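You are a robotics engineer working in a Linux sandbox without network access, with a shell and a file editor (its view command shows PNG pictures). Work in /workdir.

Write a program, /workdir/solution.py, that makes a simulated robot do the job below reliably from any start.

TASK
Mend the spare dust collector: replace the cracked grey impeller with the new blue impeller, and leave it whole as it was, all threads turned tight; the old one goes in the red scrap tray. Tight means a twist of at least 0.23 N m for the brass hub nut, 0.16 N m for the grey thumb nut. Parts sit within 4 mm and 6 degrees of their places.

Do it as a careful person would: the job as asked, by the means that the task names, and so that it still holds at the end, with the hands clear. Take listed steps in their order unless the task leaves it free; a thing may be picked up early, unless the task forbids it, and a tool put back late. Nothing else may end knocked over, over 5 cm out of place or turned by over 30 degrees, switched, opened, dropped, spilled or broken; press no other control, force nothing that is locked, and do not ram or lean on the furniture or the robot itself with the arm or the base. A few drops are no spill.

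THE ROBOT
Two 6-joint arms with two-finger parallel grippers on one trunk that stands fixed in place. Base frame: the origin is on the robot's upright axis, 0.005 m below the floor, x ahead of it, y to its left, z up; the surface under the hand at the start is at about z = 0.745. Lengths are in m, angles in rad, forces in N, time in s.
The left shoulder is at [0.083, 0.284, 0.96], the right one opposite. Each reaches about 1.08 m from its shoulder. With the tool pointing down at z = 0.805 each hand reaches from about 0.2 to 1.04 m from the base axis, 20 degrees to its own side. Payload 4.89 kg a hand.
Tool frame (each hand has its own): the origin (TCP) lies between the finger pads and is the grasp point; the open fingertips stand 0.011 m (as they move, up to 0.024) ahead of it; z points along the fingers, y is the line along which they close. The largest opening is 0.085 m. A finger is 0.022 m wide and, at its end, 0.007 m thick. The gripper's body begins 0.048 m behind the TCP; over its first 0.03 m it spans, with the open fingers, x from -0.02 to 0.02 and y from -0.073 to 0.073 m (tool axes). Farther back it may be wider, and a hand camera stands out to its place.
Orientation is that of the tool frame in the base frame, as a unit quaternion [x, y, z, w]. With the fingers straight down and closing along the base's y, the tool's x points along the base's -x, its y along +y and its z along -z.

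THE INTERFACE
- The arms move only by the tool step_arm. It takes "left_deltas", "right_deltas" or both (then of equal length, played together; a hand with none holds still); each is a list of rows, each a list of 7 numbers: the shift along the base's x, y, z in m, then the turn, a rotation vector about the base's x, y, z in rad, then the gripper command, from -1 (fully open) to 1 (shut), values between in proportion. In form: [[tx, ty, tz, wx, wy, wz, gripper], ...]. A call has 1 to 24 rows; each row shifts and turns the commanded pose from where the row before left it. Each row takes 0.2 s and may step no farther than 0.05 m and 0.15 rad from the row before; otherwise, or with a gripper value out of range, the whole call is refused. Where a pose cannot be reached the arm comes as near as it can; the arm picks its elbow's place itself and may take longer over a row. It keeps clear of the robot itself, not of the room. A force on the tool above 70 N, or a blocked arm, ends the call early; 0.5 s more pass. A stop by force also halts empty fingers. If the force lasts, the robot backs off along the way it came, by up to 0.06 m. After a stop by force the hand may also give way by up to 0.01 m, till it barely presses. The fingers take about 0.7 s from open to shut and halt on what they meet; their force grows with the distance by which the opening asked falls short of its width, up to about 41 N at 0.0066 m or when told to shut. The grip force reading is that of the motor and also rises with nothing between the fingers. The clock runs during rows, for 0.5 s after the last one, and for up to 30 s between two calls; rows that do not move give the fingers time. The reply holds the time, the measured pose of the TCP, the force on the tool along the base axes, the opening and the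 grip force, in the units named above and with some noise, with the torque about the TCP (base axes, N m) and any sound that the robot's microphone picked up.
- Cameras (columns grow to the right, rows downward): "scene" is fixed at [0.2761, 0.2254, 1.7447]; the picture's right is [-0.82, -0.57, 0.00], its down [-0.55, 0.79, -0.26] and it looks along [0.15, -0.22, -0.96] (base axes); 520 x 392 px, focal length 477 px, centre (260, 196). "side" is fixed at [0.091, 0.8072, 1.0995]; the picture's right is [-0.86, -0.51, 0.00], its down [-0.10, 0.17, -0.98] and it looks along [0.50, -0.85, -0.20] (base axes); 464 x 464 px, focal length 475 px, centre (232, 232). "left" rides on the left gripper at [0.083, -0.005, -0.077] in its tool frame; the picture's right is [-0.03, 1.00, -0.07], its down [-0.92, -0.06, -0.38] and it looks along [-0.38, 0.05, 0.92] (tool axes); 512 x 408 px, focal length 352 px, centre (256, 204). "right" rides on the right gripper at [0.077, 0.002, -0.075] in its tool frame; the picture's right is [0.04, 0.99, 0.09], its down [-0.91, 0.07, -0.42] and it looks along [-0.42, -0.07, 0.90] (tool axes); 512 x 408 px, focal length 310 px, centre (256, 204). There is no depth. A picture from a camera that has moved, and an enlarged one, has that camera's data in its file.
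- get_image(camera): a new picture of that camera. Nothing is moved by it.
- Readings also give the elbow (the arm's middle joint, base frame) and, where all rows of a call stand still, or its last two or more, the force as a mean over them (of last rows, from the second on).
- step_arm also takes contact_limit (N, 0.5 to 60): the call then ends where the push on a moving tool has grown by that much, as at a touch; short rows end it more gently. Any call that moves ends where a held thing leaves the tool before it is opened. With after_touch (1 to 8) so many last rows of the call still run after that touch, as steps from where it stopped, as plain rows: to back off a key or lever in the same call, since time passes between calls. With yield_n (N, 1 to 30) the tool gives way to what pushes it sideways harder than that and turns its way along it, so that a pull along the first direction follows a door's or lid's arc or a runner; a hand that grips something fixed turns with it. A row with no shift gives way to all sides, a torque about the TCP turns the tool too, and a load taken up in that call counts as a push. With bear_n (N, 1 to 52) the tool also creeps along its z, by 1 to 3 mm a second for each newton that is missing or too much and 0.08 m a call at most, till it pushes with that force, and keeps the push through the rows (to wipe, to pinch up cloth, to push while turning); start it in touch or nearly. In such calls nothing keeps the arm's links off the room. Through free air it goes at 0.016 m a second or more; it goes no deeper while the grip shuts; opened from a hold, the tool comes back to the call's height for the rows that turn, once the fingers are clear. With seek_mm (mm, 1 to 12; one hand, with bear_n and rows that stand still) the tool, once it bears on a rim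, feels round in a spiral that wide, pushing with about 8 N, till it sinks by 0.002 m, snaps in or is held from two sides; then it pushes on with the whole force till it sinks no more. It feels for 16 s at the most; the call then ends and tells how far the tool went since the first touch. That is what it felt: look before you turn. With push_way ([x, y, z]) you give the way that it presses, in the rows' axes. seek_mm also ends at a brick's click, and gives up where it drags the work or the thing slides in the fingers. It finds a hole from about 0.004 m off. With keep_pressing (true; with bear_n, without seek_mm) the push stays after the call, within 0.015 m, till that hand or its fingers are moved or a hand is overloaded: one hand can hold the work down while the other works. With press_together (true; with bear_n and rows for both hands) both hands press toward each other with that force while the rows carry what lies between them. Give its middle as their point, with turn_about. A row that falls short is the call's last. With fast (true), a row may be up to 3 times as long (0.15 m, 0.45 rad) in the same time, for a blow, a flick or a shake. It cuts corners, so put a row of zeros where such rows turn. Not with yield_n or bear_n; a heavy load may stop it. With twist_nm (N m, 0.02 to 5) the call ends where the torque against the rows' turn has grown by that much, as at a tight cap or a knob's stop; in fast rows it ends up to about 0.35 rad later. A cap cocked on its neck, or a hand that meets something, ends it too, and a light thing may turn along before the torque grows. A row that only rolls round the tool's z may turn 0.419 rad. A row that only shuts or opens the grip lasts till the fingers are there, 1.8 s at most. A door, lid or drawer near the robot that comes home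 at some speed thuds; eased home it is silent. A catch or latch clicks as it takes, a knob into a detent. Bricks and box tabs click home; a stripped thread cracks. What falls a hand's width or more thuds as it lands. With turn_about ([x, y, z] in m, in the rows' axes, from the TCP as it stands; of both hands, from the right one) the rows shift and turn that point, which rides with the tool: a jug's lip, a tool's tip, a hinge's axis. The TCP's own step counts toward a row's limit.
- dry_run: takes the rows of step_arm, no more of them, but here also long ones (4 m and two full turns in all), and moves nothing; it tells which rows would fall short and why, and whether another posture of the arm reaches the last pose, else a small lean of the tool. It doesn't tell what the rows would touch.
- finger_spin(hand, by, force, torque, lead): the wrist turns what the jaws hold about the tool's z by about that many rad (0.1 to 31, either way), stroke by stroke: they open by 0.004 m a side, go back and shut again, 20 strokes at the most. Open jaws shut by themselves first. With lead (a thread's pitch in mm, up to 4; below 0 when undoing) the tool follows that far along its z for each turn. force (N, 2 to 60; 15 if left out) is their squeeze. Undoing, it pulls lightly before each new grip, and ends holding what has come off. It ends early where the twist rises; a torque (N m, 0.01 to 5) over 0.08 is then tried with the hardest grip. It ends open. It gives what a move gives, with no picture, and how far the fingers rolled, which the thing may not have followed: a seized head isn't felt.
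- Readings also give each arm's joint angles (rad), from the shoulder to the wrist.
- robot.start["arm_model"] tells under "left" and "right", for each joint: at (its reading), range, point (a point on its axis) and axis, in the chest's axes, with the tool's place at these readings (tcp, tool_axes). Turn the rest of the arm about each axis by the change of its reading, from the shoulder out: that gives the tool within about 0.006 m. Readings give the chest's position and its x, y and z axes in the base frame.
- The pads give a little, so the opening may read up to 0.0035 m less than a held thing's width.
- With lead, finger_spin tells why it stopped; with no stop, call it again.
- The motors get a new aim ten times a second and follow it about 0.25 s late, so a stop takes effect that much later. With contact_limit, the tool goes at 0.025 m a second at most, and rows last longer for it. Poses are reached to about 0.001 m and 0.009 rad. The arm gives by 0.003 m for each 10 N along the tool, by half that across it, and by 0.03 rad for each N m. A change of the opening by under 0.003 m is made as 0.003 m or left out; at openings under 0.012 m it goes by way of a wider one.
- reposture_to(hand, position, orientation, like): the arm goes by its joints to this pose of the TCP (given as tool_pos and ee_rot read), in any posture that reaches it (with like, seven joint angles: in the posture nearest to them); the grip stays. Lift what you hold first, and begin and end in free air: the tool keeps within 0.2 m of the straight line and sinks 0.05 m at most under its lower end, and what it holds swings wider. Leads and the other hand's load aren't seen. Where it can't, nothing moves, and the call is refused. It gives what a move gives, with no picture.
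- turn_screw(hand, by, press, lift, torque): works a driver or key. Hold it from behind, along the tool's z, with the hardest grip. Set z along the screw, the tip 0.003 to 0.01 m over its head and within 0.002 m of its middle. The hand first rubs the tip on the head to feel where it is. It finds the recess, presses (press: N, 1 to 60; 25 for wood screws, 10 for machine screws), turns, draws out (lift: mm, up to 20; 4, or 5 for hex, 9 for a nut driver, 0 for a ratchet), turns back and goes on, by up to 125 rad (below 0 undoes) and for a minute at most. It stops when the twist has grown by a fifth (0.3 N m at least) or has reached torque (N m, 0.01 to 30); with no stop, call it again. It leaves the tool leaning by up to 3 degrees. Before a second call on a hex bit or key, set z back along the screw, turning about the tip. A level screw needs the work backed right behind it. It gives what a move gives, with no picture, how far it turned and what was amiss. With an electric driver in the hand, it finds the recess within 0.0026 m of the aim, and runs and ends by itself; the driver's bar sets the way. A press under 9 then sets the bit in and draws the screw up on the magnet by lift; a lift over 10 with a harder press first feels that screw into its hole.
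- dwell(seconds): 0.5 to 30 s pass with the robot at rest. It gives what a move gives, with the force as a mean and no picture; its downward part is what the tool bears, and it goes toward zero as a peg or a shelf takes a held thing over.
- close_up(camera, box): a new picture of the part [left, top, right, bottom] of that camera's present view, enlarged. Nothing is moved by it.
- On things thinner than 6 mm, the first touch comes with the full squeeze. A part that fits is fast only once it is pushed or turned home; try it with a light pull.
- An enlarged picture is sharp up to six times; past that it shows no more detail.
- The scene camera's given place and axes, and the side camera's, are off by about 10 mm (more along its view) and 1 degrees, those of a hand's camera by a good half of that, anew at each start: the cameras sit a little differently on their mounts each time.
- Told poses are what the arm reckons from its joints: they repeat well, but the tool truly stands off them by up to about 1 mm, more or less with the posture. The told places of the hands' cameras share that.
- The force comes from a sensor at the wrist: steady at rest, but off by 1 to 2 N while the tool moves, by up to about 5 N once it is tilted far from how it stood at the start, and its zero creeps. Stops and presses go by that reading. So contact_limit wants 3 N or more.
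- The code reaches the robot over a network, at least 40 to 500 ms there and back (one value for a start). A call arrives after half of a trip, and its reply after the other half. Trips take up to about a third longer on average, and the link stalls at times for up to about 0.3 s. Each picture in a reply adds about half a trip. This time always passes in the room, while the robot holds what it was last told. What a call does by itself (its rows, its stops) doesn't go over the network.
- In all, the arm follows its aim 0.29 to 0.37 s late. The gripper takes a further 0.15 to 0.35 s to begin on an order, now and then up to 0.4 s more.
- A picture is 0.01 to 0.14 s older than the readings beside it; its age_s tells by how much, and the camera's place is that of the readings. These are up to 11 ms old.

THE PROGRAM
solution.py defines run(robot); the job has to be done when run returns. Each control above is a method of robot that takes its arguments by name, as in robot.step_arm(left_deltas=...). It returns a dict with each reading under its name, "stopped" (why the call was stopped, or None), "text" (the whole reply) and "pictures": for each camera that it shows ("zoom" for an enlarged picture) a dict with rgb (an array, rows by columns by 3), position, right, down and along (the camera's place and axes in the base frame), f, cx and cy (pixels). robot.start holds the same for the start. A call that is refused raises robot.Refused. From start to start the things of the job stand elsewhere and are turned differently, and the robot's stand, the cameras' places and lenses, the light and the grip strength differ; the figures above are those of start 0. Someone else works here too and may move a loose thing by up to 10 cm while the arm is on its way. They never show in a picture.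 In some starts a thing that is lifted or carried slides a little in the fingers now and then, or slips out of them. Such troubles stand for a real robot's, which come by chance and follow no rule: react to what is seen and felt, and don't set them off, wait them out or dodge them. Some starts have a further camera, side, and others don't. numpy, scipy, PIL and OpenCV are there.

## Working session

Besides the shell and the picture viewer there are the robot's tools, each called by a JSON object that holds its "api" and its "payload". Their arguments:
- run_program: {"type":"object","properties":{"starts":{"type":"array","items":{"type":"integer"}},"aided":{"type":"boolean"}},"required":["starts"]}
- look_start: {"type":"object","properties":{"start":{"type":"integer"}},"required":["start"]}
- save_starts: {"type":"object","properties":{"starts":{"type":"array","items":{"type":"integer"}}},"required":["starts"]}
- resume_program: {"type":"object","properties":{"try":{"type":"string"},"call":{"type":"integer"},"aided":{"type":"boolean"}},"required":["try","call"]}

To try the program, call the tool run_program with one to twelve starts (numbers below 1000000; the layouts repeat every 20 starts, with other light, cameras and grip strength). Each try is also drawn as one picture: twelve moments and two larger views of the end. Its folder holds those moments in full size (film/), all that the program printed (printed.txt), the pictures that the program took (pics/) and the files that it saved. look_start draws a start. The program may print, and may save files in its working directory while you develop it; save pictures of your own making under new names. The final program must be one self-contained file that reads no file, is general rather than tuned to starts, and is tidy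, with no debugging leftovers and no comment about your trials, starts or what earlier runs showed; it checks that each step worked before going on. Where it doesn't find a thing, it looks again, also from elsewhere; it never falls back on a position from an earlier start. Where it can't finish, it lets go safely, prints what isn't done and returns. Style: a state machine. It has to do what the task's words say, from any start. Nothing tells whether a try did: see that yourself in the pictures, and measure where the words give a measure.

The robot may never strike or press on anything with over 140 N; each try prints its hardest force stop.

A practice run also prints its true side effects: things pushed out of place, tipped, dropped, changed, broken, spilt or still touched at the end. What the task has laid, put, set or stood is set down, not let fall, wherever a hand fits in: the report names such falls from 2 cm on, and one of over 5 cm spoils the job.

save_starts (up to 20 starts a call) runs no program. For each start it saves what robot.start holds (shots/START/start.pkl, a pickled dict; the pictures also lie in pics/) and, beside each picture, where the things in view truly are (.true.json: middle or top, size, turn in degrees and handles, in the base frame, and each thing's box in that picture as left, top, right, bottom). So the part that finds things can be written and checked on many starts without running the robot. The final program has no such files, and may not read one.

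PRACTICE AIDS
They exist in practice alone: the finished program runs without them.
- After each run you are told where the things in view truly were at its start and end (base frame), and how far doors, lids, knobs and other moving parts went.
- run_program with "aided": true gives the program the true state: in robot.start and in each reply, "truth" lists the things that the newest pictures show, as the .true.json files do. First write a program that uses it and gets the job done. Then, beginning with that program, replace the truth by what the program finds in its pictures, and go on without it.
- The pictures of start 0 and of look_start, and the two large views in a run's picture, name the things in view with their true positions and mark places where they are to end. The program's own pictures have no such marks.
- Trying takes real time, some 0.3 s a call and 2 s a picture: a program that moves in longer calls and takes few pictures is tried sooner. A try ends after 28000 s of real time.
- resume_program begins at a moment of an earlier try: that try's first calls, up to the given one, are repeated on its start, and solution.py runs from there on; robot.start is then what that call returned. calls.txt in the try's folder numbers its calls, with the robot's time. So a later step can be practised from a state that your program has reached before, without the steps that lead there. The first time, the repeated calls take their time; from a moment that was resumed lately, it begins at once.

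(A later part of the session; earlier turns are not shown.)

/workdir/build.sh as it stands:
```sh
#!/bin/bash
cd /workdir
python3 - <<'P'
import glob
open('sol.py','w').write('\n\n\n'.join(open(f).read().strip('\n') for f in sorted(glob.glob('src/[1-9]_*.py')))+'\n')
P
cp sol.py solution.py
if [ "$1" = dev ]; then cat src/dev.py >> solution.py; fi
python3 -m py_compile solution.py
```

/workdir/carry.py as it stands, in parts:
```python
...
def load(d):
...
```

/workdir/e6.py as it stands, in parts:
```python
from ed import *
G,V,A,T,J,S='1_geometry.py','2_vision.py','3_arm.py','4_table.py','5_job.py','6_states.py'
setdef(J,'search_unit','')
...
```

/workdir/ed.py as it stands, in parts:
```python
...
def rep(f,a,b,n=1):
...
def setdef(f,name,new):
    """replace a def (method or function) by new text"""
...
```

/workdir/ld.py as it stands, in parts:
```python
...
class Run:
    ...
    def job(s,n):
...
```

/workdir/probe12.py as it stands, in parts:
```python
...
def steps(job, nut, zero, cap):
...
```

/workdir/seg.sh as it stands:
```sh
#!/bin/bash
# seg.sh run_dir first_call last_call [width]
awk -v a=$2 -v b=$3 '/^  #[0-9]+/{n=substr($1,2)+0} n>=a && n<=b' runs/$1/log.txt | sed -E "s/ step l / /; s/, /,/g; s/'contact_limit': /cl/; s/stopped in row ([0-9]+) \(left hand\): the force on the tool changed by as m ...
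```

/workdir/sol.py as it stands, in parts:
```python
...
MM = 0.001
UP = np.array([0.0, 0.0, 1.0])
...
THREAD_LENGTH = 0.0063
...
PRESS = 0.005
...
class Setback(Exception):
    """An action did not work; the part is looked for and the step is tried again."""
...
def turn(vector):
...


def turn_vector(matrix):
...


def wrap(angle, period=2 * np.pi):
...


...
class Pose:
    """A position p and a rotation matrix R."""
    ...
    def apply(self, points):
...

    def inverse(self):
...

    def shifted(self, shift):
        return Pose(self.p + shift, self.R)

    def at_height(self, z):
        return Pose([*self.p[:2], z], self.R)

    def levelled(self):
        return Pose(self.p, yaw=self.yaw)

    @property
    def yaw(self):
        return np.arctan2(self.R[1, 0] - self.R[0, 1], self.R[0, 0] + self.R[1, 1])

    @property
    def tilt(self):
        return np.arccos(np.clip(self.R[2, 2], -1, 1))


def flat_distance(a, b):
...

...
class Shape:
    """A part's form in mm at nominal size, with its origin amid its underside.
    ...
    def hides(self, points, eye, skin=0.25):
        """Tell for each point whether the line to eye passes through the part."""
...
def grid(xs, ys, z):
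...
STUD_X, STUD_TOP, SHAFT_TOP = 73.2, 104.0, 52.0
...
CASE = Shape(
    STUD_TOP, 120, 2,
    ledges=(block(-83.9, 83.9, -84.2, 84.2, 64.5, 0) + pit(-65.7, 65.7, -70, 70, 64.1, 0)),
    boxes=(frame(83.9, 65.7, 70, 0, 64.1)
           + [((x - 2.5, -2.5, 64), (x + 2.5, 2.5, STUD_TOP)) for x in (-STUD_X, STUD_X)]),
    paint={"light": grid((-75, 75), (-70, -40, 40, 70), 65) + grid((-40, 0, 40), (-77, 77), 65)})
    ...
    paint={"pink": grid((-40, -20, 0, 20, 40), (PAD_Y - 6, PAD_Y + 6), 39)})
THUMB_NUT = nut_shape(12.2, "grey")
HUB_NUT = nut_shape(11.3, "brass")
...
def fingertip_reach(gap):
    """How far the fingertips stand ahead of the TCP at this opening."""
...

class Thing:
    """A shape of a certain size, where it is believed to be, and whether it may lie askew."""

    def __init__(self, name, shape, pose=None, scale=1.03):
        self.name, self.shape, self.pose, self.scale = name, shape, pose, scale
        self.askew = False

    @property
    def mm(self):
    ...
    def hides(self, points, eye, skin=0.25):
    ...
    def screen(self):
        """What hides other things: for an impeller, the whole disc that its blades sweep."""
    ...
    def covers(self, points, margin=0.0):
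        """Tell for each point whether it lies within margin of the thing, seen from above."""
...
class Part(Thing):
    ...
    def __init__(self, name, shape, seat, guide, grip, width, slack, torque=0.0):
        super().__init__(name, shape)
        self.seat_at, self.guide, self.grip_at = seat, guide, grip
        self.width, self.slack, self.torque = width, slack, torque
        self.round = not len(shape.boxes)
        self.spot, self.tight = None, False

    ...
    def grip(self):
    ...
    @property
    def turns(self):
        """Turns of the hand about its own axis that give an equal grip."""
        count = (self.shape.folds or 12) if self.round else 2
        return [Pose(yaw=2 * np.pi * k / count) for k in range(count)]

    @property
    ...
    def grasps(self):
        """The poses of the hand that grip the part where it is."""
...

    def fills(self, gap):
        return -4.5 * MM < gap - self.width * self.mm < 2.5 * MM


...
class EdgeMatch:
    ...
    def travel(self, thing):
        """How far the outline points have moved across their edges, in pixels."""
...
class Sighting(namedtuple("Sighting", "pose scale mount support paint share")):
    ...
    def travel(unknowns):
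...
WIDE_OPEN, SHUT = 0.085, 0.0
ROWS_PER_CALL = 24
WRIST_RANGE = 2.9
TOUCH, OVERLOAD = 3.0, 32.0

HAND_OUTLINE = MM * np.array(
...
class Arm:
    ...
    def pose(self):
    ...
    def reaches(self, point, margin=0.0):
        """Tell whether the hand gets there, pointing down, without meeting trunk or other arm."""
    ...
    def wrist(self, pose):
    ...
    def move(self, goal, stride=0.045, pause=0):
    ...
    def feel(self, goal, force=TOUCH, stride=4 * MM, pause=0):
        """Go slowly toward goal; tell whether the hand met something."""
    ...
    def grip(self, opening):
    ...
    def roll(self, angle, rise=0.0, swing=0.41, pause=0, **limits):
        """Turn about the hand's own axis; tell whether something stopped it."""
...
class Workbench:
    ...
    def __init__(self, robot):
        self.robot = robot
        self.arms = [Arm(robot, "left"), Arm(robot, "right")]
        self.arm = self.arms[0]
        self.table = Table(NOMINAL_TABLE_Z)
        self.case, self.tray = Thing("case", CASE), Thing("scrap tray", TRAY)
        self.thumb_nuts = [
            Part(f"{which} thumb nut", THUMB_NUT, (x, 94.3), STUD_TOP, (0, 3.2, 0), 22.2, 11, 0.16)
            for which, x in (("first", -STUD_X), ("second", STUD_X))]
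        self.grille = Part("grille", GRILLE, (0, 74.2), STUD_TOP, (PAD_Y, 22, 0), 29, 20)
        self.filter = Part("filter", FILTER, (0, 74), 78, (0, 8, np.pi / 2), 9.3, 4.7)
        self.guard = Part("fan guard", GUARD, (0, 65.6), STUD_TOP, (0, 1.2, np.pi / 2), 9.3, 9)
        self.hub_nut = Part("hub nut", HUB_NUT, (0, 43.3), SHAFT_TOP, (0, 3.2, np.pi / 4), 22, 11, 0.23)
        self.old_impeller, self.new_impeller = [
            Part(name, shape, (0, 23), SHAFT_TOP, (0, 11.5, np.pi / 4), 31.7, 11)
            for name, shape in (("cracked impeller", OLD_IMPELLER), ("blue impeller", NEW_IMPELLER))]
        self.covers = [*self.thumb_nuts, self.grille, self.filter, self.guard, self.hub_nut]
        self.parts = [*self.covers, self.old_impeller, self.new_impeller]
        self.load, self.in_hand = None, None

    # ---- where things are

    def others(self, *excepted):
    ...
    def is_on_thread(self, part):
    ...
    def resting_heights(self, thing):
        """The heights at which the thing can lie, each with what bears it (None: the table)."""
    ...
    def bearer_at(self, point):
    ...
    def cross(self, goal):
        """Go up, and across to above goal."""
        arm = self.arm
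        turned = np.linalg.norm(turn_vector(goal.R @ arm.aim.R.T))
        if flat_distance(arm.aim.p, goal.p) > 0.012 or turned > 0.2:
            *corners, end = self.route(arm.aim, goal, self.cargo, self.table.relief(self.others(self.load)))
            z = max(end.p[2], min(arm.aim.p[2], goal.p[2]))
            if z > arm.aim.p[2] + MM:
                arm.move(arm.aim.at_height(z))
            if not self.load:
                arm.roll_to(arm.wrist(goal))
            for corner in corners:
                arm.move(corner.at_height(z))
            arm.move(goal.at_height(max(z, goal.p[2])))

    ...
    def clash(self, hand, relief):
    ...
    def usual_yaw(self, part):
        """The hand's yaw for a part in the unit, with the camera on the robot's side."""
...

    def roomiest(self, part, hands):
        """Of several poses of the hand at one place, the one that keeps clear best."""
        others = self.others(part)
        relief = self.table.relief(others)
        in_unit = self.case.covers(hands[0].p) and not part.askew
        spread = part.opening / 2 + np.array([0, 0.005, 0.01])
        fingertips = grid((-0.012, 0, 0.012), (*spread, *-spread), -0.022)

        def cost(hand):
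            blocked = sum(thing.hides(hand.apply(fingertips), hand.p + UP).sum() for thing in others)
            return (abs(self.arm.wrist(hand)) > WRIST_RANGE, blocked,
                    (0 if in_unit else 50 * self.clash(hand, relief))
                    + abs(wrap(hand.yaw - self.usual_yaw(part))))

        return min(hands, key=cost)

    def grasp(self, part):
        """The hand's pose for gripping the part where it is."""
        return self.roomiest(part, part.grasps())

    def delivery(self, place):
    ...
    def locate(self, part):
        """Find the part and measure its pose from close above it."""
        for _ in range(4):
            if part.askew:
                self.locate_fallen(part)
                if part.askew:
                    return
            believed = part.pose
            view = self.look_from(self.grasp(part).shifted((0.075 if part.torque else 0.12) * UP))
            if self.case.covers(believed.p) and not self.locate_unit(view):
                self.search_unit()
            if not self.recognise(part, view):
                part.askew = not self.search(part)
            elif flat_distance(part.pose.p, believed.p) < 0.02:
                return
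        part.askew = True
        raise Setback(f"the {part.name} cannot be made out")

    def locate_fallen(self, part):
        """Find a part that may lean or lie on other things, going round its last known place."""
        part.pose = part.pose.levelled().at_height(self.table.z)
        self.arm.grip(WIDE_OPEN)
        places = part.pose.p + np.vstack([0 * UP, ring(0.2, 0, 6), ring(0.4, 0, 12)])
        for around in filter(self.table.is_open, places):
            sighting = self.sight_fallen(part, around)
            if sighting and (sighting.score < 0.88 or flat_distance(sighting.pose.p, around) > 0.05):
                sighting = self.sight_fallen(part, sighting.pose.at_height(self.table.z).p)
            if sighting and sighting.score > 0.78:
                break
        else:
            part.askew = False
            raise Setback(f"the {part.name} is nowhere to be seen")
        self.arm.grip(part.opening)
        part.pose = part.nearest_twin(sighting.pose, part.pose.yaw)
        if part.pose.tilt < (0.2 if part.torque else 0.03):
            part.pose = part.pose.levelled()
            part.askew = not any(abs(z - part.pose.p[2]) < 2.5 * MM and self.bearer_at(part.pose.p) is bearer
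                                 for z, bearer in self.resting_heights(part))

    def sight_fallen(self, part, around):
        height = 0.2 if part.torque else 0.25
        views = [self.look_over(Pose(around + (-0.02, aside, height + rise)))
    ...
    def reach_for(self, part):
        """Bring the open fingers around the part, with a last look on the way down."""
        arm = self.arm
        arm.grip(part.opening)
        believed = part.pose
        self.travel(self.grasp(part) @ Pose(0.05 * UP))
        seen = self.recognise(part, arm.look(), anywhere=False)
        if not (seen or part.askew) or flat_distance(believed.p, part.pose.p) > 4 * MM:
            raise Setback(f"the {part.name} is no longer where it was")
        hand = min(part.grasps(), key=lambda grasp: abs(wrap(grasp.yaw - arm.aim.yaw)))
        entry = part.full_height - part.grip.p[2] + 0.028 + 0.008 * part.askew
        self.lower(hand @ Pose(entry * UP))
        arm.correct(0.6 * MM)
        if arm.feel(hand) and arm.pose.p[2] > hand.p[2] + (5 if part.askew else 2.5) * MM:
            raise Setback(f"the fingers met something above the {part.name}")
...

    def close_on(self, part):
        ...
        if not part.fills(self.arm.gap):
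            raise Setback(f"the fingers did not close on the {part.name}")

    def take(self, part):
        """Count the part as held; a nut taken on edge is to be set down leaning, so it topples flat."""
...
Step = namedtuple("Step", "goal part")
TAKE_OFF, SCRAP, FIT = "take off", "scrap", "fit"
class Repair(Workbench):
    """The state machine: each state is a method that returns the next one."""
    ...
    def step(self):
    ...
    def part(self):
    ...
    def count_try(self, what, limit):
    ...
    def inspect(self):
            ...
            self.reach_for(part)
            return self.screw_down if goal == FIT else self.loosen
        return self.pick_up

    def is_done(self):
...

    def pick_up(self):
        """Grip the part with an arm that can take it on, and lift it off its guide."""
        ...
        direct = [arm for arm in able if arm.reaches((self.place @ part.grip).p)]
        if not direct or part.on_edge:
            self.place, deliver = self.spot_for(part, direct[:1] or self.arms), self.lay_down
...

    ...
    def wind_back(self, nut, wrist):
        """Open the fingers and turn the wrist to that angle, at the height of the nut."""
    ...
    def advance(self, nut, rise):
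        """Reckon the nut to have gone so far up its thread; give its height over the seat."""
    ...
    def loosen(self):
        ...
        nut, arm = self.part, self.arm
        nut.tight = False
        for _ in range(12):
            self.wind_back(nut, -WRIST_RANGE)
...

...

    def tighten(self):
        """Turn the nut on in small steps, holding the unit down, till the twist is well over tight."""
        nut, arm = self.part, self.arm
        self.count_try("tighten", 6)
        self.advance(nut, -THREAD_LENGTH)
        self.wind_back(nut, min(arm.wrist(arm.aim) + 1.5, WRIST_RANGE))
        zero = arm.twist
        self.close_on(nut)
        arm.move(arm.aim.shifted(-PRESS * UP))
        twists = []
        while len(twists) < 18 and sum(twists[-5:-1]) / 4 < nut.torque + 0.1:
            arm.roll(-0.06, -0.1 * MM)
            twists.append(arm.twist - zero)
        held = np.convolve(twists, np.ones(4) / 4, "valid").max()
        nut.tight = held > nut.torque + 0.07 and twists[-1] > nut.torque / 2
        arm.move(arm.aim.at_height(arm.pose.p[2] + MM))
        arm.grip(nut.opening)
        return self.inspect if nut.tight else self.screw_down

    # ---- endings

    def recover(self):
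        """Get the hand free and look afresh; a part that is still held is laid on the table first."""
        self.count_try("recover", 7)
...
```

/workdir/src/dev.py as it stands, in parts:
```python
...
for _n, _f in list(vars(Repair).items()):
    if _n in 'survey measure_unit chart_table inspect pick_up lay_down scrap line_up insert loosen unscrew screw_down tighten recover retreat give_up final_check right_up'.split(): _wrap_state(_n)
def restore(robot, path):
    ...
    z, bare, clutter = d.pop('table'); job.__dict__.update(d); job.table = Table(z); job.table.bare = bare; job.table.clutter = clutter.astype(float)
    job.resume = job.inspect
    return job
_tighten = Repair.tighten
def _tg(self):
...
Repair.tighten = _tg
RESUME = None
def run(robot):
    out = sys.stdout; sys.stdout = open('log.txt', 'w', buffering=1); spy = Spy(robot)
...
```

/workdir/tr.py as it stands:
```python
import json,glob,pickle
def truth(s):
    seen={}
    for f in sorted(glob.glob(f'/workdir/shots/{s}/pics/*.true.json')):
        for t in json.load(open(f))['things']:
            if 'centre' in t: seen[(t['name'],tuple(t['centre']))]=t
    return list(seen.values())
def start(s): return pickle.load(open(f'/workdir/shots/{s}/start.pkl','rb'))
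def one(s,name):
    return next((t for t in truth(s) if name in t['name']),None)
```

View /workdir/v/m.png

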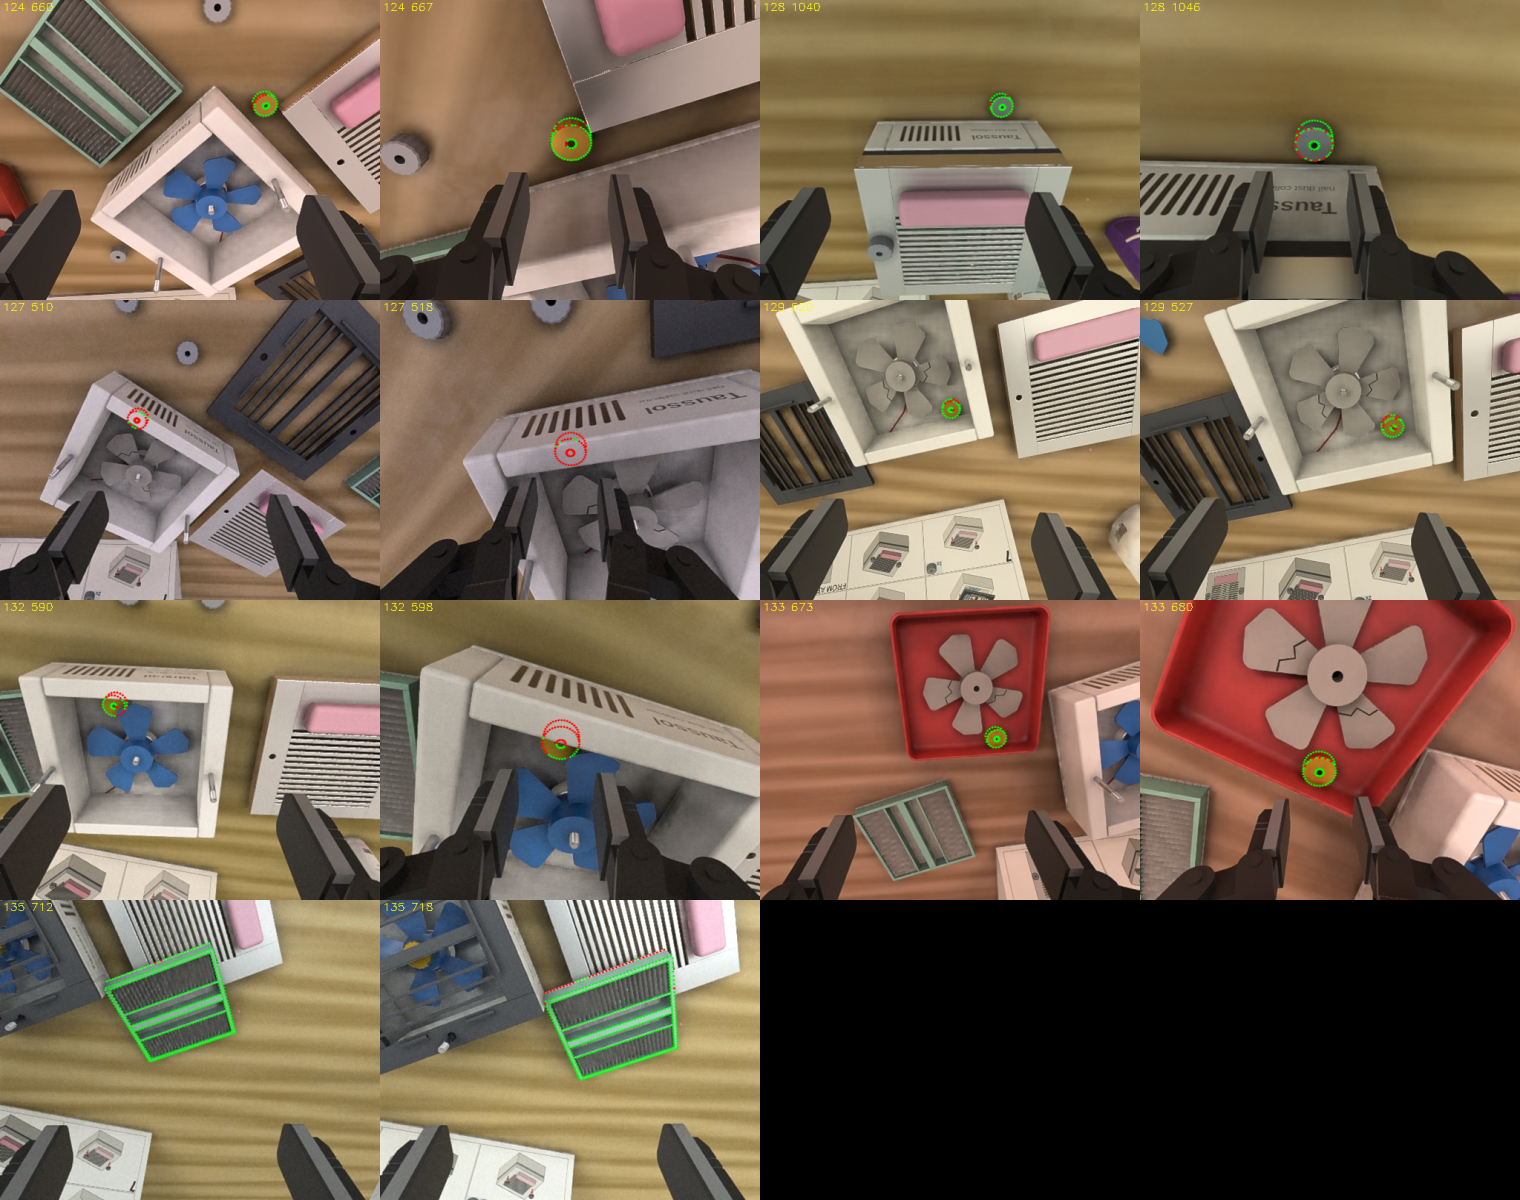

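```bash
cd /workdir && ./seg.sh 017_start135 718 730 190 | grep -v "fit \|  T "; grep -B4 "^Setback: the hand met" runs/017_start135/log.txt | grep -v "fit \|  T " | sed -E "s/ step l / /; s/, /,/g; s/'contact_limit': /cl/; s/stopped in row ([0-9]+).*/STOP \1/" | cut -c1-150 | head -9; for r in 128 127 132; do grep -B2 "^Setback: the \(hand\|fingers\) met" runs/017_start$r/log.txt | grep "stopped" | awk '{for(i=1;i<=NF;i++) if($i ~ /^y-?[0-9]/) print $(i-3),$(i-2),$(i-1),$i,$(i+1)}' | head -4 | tr '\n' ';'; echo; done
```

```text
  #718 pic left
  #719 1277 n1 d[0.0,0.0,0.0] w0.00  [0.8771,0.2919,0.9863] y0.2 t0.1 F [0.3,0.5,-0.4] T [-0.08,0.01,0.02] g 0.0144 0.2 
  #720 1279 n4 d[0.0,0.0,0.0] w-1.28  [0.877,0.292,0.9864] y-73.4 t0.2 F [0.0,-0.2,-0.8] T [0.04,-0.03,0.01] g 0.0144 0.1 
  #721 1280 n4 d[43.1,79.5,-102.2] w0.09  [0.9081,0.3485,0.9119] y-69.5 t12.4 F [2.0,0.5,0.5] T [-0.01,0.23,0.01] g 0.0144 0.0 left hand out of reach,approached as far as the arm can: row 3 
  #722 1281 n1 d[3.3,5.7,-19.9] w0.02  [0.9065,0.3505,0.9093] y-69.6 t13.0 F [1.1,-0.1,0.4] T [0.05,0.11,0.01] g 0.0144 0.1 left hand out of reach,approached as far as the arm can: row 1 (ro
  #723 1283 n17 d[14.2,20.3,-74.4] w0.02 {cl5} [0.9078,0.3552,0.8905] y-69.1 t13.9 F [0.4,-0.4,0.9] T [0.12,0.0,0.01] g 0.0144 0.0 left hand out of reach,approached as far as the arm can: ro
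Setback: the hand met something on its way down
  #724 1284 n6 d[0.0,0.0,226.0] w0.00  [0.9061,0.3551,0.9004] y-69.1 t13.5 F [0.7,0.5,1.0] T [0.01,0.03,0.02] g 0.0144 0.0 left hand out of reach,approached as far as the arm can: row 1 (row
  #725 1288 n16 d[-586.1,324.9,216.1] w1.19  [0.3205,0.6801,1.1162] y0.0 t0.4 F [-0.1,-0.5,-0.5] T [0.09,-0.05,0.01] g 0.0144 0.0 
Not done: scrap the cracked impeller
  #618 1102 n4 d[0.0,0.0,0.0] w-1.33  [0.8641,0.2527,0.9863] y-76.7 t0.2 F [1.0,0.4,-0.1] T [-0.03,0.13,0.0] g 0.0144 0.0 
  #619 1104 n4 d[56.3,118.2,-101.4] w0.14  [0.905,0.3419,0.9098] y-70.6 t13.3 F [1.1,0.0,1.0] T [0.08,0.08,0.02] g 0.0144 0.1 left hand out of reach,a
  #620 1105 n1 d[3.7,6.9,-17.7] w0.04  [0.9042,0.3424,0.9079] y-70.1 t13.7 F [1.4,0.0,1.4] T [0.08,0.14,0.0] g 0.0144 0.0 left hand out of reach,appro
  #621 1107 n17 d[16.4,28.4,-72.8] w0.03 {cl5} [0.907,0.3512,0.8842] y-69.6 t14.4 F [1.4,-0.1,0.6] T [0.08,0.15,0.01] g 0.0144 0.1 left hand out of re
Setback: the hand met something on its way down
--
  #635 1132 n4 d[0.0,0.0,0.0] w-1.28  [0.8773,0.2912,0.9858] y-73.7 t0.2 F [0.8,0.2,-0.2] T [-0.01,0.09,0.0] g 0.0141 0.5 
  #636 1133 n4 d[43.2,79.5,-102.2] w0.09  [0.9077,0.3484,0.9129] y-69.9 t12.4 F [1.0,0.1,0.4] T [0.05,0.1,0.03] g 0.0141 0.0 left hand out of reach,ap
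  #637 1134 n1 d[3.5,6.0,-20.8] w0.03  [0.9069,0.3494,0.91] y-69.4 t12.9 F [1.4,-0.8,0.2] T [0.16,0.14,0.02] g 0.0141 0.0 left hand out of reach,appro
[0.3638, 0.193, 0.7747] y2.6 t0.2;[0.3638, 0.1929, 0.7744] y2.1 t0.4;[0.3638, 0.1929, 0.7755] y2.7 t0.4;[0.3634, 0.1928, 0.7747] y2.4 t0.3;
[0.5349, 0.1493, 0.8032] y-46.7 t0.3;[0.5349, 0.1484, 0.8247] y-46.7 t0.1;[0.5352, 0.1492, 0.7993] y-46.4 t0.2;[0.5343, 0.1489, 0.8024] y-46.4 t0.3;
[0.4894, 0.1997, 0.7947] y14.7 t0.4;[0.4885, 0.1998, 0.795] y14.5 t0.2;[0.4887, 0.1996, 0.795] y14.9 t0.3;[0.4898, 0.1996, 0.7947] y14.5 t0.5;
```

```bash
cd /workdir && cat > t27.py <<'E'
from ld import *
def hand_underside(gap):
    inner = gap / 2 / MM
    faces = [(11, inner, inner + 7.5, -23.5), (13.5, inner, inner + 14, 3), (13.5, inner, inner + 23, 14), (13.5, inner, inner + 32, 22),
             (20, 0, inner + 13, 17), (10, 0, inner + 41, 40), (10, 0, inner + 50, 60), (33, 0, 42, 63)]
    return MM * np.array([(x, side * y, z) for half, y0, y1, z in faces for side in (-1, 1) for x in np.linspace(-half, half, 5) for y in np.linspace(y0, y1, 4)])
def cands(nut):
    for lean in (0,.25,-.25,.5,-.5,.75,-.75,.95,-.95):
        for dx in (0,3,-3,6,-6):
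            h=1.3+11*abs(np.sin(lean))+dx*np.sin(lean)
            if h>7.2: continue
            for yaw in np.arange(36)*np.pi/18:
                yield Pose(nut+h*MM*UP,yaw=yaw)@Pose(R=turn([0,lean,0]))@Pose([dx*MM,0,.024]),lean
case=Thing('c',CASE,Pose()); motor=Thing('m',Shape(cylinders=[(0,0,0,23,17),(0,0,0,52,4)]),Pose())
P=np.vstack([hand_underside(float(sys.argv[1])),MM*np.array(grid((-110,-80,-50),(-40,0,40),50))])
for y in range(0,62,6):
    row=''
    for x in range(0,58,7):
        if np.hypot(x,y)<29: row+='  -'; continue
        for h,lean in cands(np.array([x,y,11])*MM):
            q=h.apply(P); e=h.apply(10*UP)
            if q[:,2].min()>0 and not case.hides(q,e).any() and not motor.hides(q,e).any(): row+='%3d'%abs(np.degrees(lean)); break
        else: row+='  X'
    print('%3d'%y,row)
E
python3 t27.py .030
```

```text
  0   -  -  -  -  -  0  0  0 14
  6   -  -  -  -  -  0  0  0 14
 12   -  -  -  -  0  0  0  0 14
 18   -  -  -  -  0  0  0  0 14
 24   -  -  -  0  0  0  0  0 14
 30   0  0  0  0  0 14 14 28  X
 36   0  0  0  0 14 14 28  X  X
 42   0  0  0  0 14 28 28  X  X
 48   0  0  0  0 28 28 42  X  X
 54   0  0  0 14 42  X  X  X  X
 60  14 14 14 14  X  X  X  X  X
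```

```bash
cd /workdir && cat > e8.py <<'E'
from ed import *
rep('1_geometry.py','''THUMB_NUT = nut_shape''','''MOTOR = Shape(cylinders=[(0, 0, 0, 23, 17), (0, 0, 0, SHAFT_TOP, 2.7)])
THUMB_NUT = nut_shape''')
rep('1_geometry.py','''class Thing:''','''def hand_underside(gap):
    """Points on what faces down on the fingers, their links, the gripper's body and its camera."""
    inner = gap / 2 / MM
    faces = [(11, inner, inner + 7.5, -23.5), (13.5, inner, inner + 14, 3), (13.5, inner, inner + 23, 14),
             (13.5, inner, inner + 32, 22), (20, 0, inner + 13, 17), (10, 0, inner + 41, 40),
             (10, 0, inner + 50, 60), (33, 0, 42, 63)]
    gripper = [grid(np.linspace(-half, half, 5), side * np.linspace(near, far, 4), z)
               for half, near, far, z in faces for side in (-1, 1)]
    return MM * np.vstack([*gripper, grid(range(-110, -40, 10), range(-40, 50, 10), 50)])


class Thing:''')
setdef('1_geometry.py','turns','''    def turns(self):
        """Turns of the hand about its own axis that give an equal grip."""
        count = (self.shape.folds or 24) if self.round else 2
        return [Pose(yaw=2 * np.pi * k / count) for k in range(count)]
''')
rep('1_geometry.py','''    def fills(self''','''    def leaning_grasps(self):
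        """Grasps for tight places: the hand leans about its fingertips, and they stand a little aside."""
        tip = Pose(fingertip_reach(self.width * self.mm) * UP)
        leans = [Pose((8 + aside) * np.sin(lean) * MM * UP, turn([0, side * lean, 0]))
                 @ Pose([side * aside * MM, 0, 0])
                 for lean, aside in ((0.25, 0), (0.25, 5), (0.5, 0), (0.75, -3)) for side in (-1, 1)]
        return [hand @ tip.inverse() @ lean @ tip for lean in leans for hand in self.grasps()]

    def fills(self''')
rep('5_job.py','''        self.load, self.in_hand = None, None
''','''        self.load, self.in_hand = None, None
        self.tried_grasps = []
''')
setdef('5_job.py','roomiest','''    def hindrance(self, part, hand):
        """How much of the hand would meet other things on its way to gripping the part in that pose."""
        points = hand.apply(hand_underside(part.opening))
        points[:, 2] = points[:, 2].clip(points[:, 2].min() + 4.5 * MM, None)
        motor = Thing("motor", MOTOR, self.case.pose, self.case.scale)
        return sum(thing.screen().hides(points, hand.apply(10 * UP), skin=-1).sum()
                   for thing in (motor, *self.others(part)) if flat_distance(thing.pose.p, hand.p) < 0.28)

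    def is_hemmed_in(self, part):
        return (bool(part.torque) and not self.is_on_thread(part)
                and all(self.hindrance(part, hand) for hand in part.grasps()))

    def roomiest(self, part, hands, makeshifts=()):
        """Of several poses of the hand at one place, the one that keeps clear best and has not failed."""
        relief = self.table.relief(self.others(part))
        in_unit = self.case.covers(hands[0].p) and not part.askew

        def cost(hand):
            hindrance = self.hindrance(part, hand)
            failures = sum(flat_distance(hand.p, tried.p) < 0.02 and hand.angle_to(tried) < 0.4
                           for tried in self.tried_grasps)
            return (abs(self.arm.wrist(hand)) > WRIST_RANGE, not self.arm.reaches(hand.apply(HAND_LENGTH * UP)),
                    hindrance > 0, failures, hindrance, hand in makeshifts,
                    (0 if in_unit else 50 * self.clash(hand, relief)) + 20 * hand.tilt
                    + abs(wrap(hand.yaw - self.usual_yaw(part))))

        return min([*hands, *makeshifts], key=cost)
''')
setdef('5_job.py','grasp','''    def grasp(self, part):
        """The hand's pose for gripping the part where it is."""
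        return self.roomiest(part, part.grasps(), part.leaning_grasps() if part.askew and not part.on_edge else ())
''')
rep('1_geometry.py','''    @property
    def yaw(self):''','''    def angle_to(self, other):
        return np.linalg.norm(turn_vector(other.R @ self.R.T))

    @property
    def yaw(self):''')
rep('5_job.py','''        turned = np.linalg.norm(turn_vector(goal.R @ arm.aim.R.T))
        if flat_distance(arm.aim.p, goal.p) > 0.012 or turned > 0.2:''','''        if flat_distance(arm.aim.p, goal.p) > 0.012 or arm.aim.angle_to(goal) > 0.2:''')
rep('3_arm.py','''WRIST_RANGE = 2.9
''','''WRIST_RANGE = 2.9
HAND_LENGTH = 0.26
''')
rep('5_job.py','''            elif flat_distance(part.pose.p, believed.p) < 0.02:
                return
''','''            elif flat_distance(part.pose.p, believed.p) < 0.02:
                part.askew = self.is_hemmed_in(part)
                return
''')
rep('5_job.py','''                                 for z, bearer in self.resting_heights(part))

    def sight_fallen''','''                                 for z, bearer in self.resting_heights(part))
            part.askew |= self.is_hemmed_in(part)

    def sight_fallen''')
rep('5_job.py','''        believed = part.pose
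        self.travel(self.grasp(part) @ Pose(0.05 * UP))''','''        believed, hand = part.pose, self.grasp(part)
        self.tried_grasps.append(hand)
        self.travel(hand @ Pose(0.05 * UP))''')
rep('5_job.py','''        hand = min(part.grasps(), key=lambda grasp: abs(wrap(grasp.yaw - arm.aim.yaw)))
''','''        hand = part.pose @ believed.inverse() @ hand
''')
rep('5_job.py','''            raise Setback(f"the fingers did not close on the {part.name}")
''','''            raise Setback(f"the fingers did not close on the {part.name}")
        self.tried_grasps.clear()
''')
rep('6_states.py','''            return self.screw_down if goal == FIT else self.loosen
        return self.pick_up
''','''            return self.screw_down if goal == FIT else self.loosen
        return self.make_way if part.torque and self.hindrance(part, self.grasp(part)) else self.pick_up
''')
rep('6_states.py','''    def pick_up(self):''','''    def make_way(self):
        """A nut has fallen where no grip fits: take out an impeller that lies in there with it."""
        nut, bearer = self.part, self.bearer_at(self.part.pose.p)
        for impeller, goal in ((self.old_impeller, SCRAP), (self.new_impeller, FIT)):
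            if bearer and self.bearer_at(impeller.pose.p) is bearer:
                self.steps[:0] = [Step(TAKE_OFF, impeller), Step(TAKE_OFF, nut), Step(goal, impeller)]
                return self.inspect
        return self.pick_up

    def pick_up(self):''')
rep('6_states.py','''        if not direct or part.on_edge:''','''        if not direct or (part.pose.inverse() @ self.grasp(part)).tilt > 0.1:''')
setdef('6_states.py','tighten','''    def tighten(self):
        """Turn the nut on in small steps, holding the unit down, till the twist is well over tight.

        Weak fingers slip round before that; then it has to peak over tight in three passes.
        """
        nut, arm = self.part, self.arm
        self.count_try("tighten", 14)
        self.advance(nut, -THREAD_LENGTH)
        self.wind_back(nut, min(arm.wrist(arm.aim) + 1.5, WRIST_RANGE))
        zero = arm.twist
        self.close_on(nut)
        arm.move(arm.aim.shifted(-PRESS * UP))
        twists = []
        while len(twists) < 18 and sum(twists[-5:-1]) / 4 < nut.torque + 0.1:
            arm.roll(-0.06, -0.1 * MM)
            twists.append(arm.twist - zero)
        held, peak = (np.convolve(twists, np.ones(n) / n, "valid").max() for n in (4, 2))
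        nut.tight_passes += peak > nut.torque + 0.01
        nut.tight = nut.tight_passes >= 3 or (held > nut.torque + 0.07 and twists[-1] > nut.torque / 2)
        arm.move(arm.aim.at_height(arm.pose.p[2] + MM))
        arm.grip(nut.opening)
        return self.inspect if nut.tight else self.tighten if nut.tight_passes else self.screw_down
''')
rep('1_geometry.py','self.spot, self.tight = None, False','self.spot, self.tight, self.tight_passes = None, False, 0')
rep('6_states.py','''        nut.tight = False
''','''        nut.tight, nut.tight_passes = False, 0
''')
rep('dev.py',"pick_up lay_down scrap","pick_up make_way lay_down scrap")
rep('dev.py',"""    job.resume = job.inspect
""","""    job.resume = job.inspect
    for p in job.parts: p.__dict__.setdefault('tight_passes', 0)
""")
E
cat ed.py; python3 e8.py && ./build.sh && sed -n '/def opening/,/def underside/p' sol.py; cp v/solution_018.py solution.py
cat > t28.py <<'E'
from ld import *
for d in ['124','128','127','129','132','133','135']:
    r=Run('017_start'+d); j=r.job(99999); p=j.part
    hem=j.is_hemmed_in(p); p.askew|=hem
    out=[]
    for rm in (0,1):
        if rm:
            for i in (j.old_impeller,j.new_impeller): i.pose=Pose([2,2,.7])
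        t=time.time(); h=j.grasp(p)
        out.append('yaw %.0f lean %.0f hind %d (%.1fs)'%(np.degrees(h.yaw),np.degrees(np.arcsin((p.pose.inverse()@h).R[2,0])),j.hindrance(p,h),time.time()-t))
    print(d,p.name,hem,out)
E
python3 t28.py
```

```text
import re
def rep(f,a,b,n=1):
    p='/workdir/src/'+f; s=open(p).read()
    assert s.count(a)>=1 and (n==0 or s.count(a)==n),(f,s.count(a),a[:60]); open(p,'w').write(s.replace(a,b))
def setdef(f,name,new):
    """replace a def (method or function) by new text"""
    p='/workdir/src/'+f; s=open(p).read()
    m=re.search(r'^( *)def %s\(.*?(?=\n+(?:\1 {0,0}\S|\S)|\Z)'%name,s,re.S|re.M); assert m,name
    open(p,'w').write(s[:m.start()]+new.strip('\n')+s[m.end():] if new else s[:m.start()].rstrip('\n')+s[m.end():])
    def opening(self):
        return self.width * self.mm + self.slack * MM

    @property
    def turns(self):
        """Turns of the hand about its own axis that give an equal grip."""
        count = (self.shape.folds or 24) if self.round else 2
        return [Pose(yaw=2 * np.pi * k / count) for k in range(count)]

    @property
    def underside(self):
124 hub nut True ['yaw 99 lean -29 hind 0 (0.3s)', 'yaw 99 lean -29 hind 0 (0.3s)']
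128 first thumb nut True ['yaw 18 lean 14 hind 0 (0.4s)', 'yaw 18 lean 14 hind 0 (0.4s)']
127 hub nut True ['yaw -1 lean -29 hind 24 (0.4s)', 'yaw -1 lean -43 hind 6 (0.3s)']
129 hub nut True ['yaw -146 lean -14 hind 36 (0.4s)', 'yaw -131 lean -43 hind 22 (0.3s)']
132 hub nut True ['yaw -0 lean 0 hind 22 (0.3s)', 'yaw 30 lean -29 hind 0 (0.3s)']
133 hub nut True ['yaw 34 lean -14 hind 8 (0.4s)', 'yaw 4 lean 14 hind 0 (0.3s)']
135 filter False ['yaw -66 lean 14 hind 0 (0.0s)', 'yaw -66 lean 14 hind 0 (0.0s)']
```

```bash
cd /workdir && python3 - <<'E'
from ed import *
rep('dev.py','''RESUME = None
''','''AWKWARD = 0
if AWKWARD:
    _left = {('take off', 'first thumb nut'): 1, ('take off', 'second thumb nut'): 1, ('take off', 'hub nut'): 1, ('fit', 'hub nut'): 2}
    def _awk(name):
        f = getattr(Repair, name)
        def g(self):
            key = (self.step.goal, self.part.name)
            if _left.get(key) and self.in_hand.tilt < 0.1:
                _left[key] -= 1; rng = np.random.default_rng()
                inside = key[1] == 'hub nut' and (rng.random() < 0.4 or (key[0] == 'fit' and not _left[key]))
                q = turn(rng.integers(4) * np.pi / 2 * UP) @ ([rng.uniform(.015, .05), rng.uniform(-.035, .035), 0] if inside else [rng.uniform(.102, .118), rng.uniform(-.08, .08), 0])
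                p = self.case.pose.apply(q)
                if key[0] == 'fit' and not inside and rng.random() < 0.6: p = self.tray.pose.apply(q * 0.5)
                self.cross(Pose(p + 0.13 * UP)); print('AWKWARD', key, (q * 1e3).round())
                self.arm.feel(self.arm.aim.at_height(self.table.z + 0.11))
                self.arm.grip(self.load.opening); self.arm.grip(SHUT)
                raise Setback('the AWKWARD DROP of %s %s' % key)
            return f(self)
        g.__name__ = name; setattr(Repair, name, g)
    _awk('lay_down'); _awk('line_up')
    _init = Repair.__init__
    def _short(self, robot): _init(self, robot); del self.steps[9:]
    Repair.__init__ = _short
RESUME = None
''')
E
sed -i 's/^AWKWARD = .*/AWKWARD = 1/' src/dev.py; ./build.sh dev
```

```text
(no output)
```

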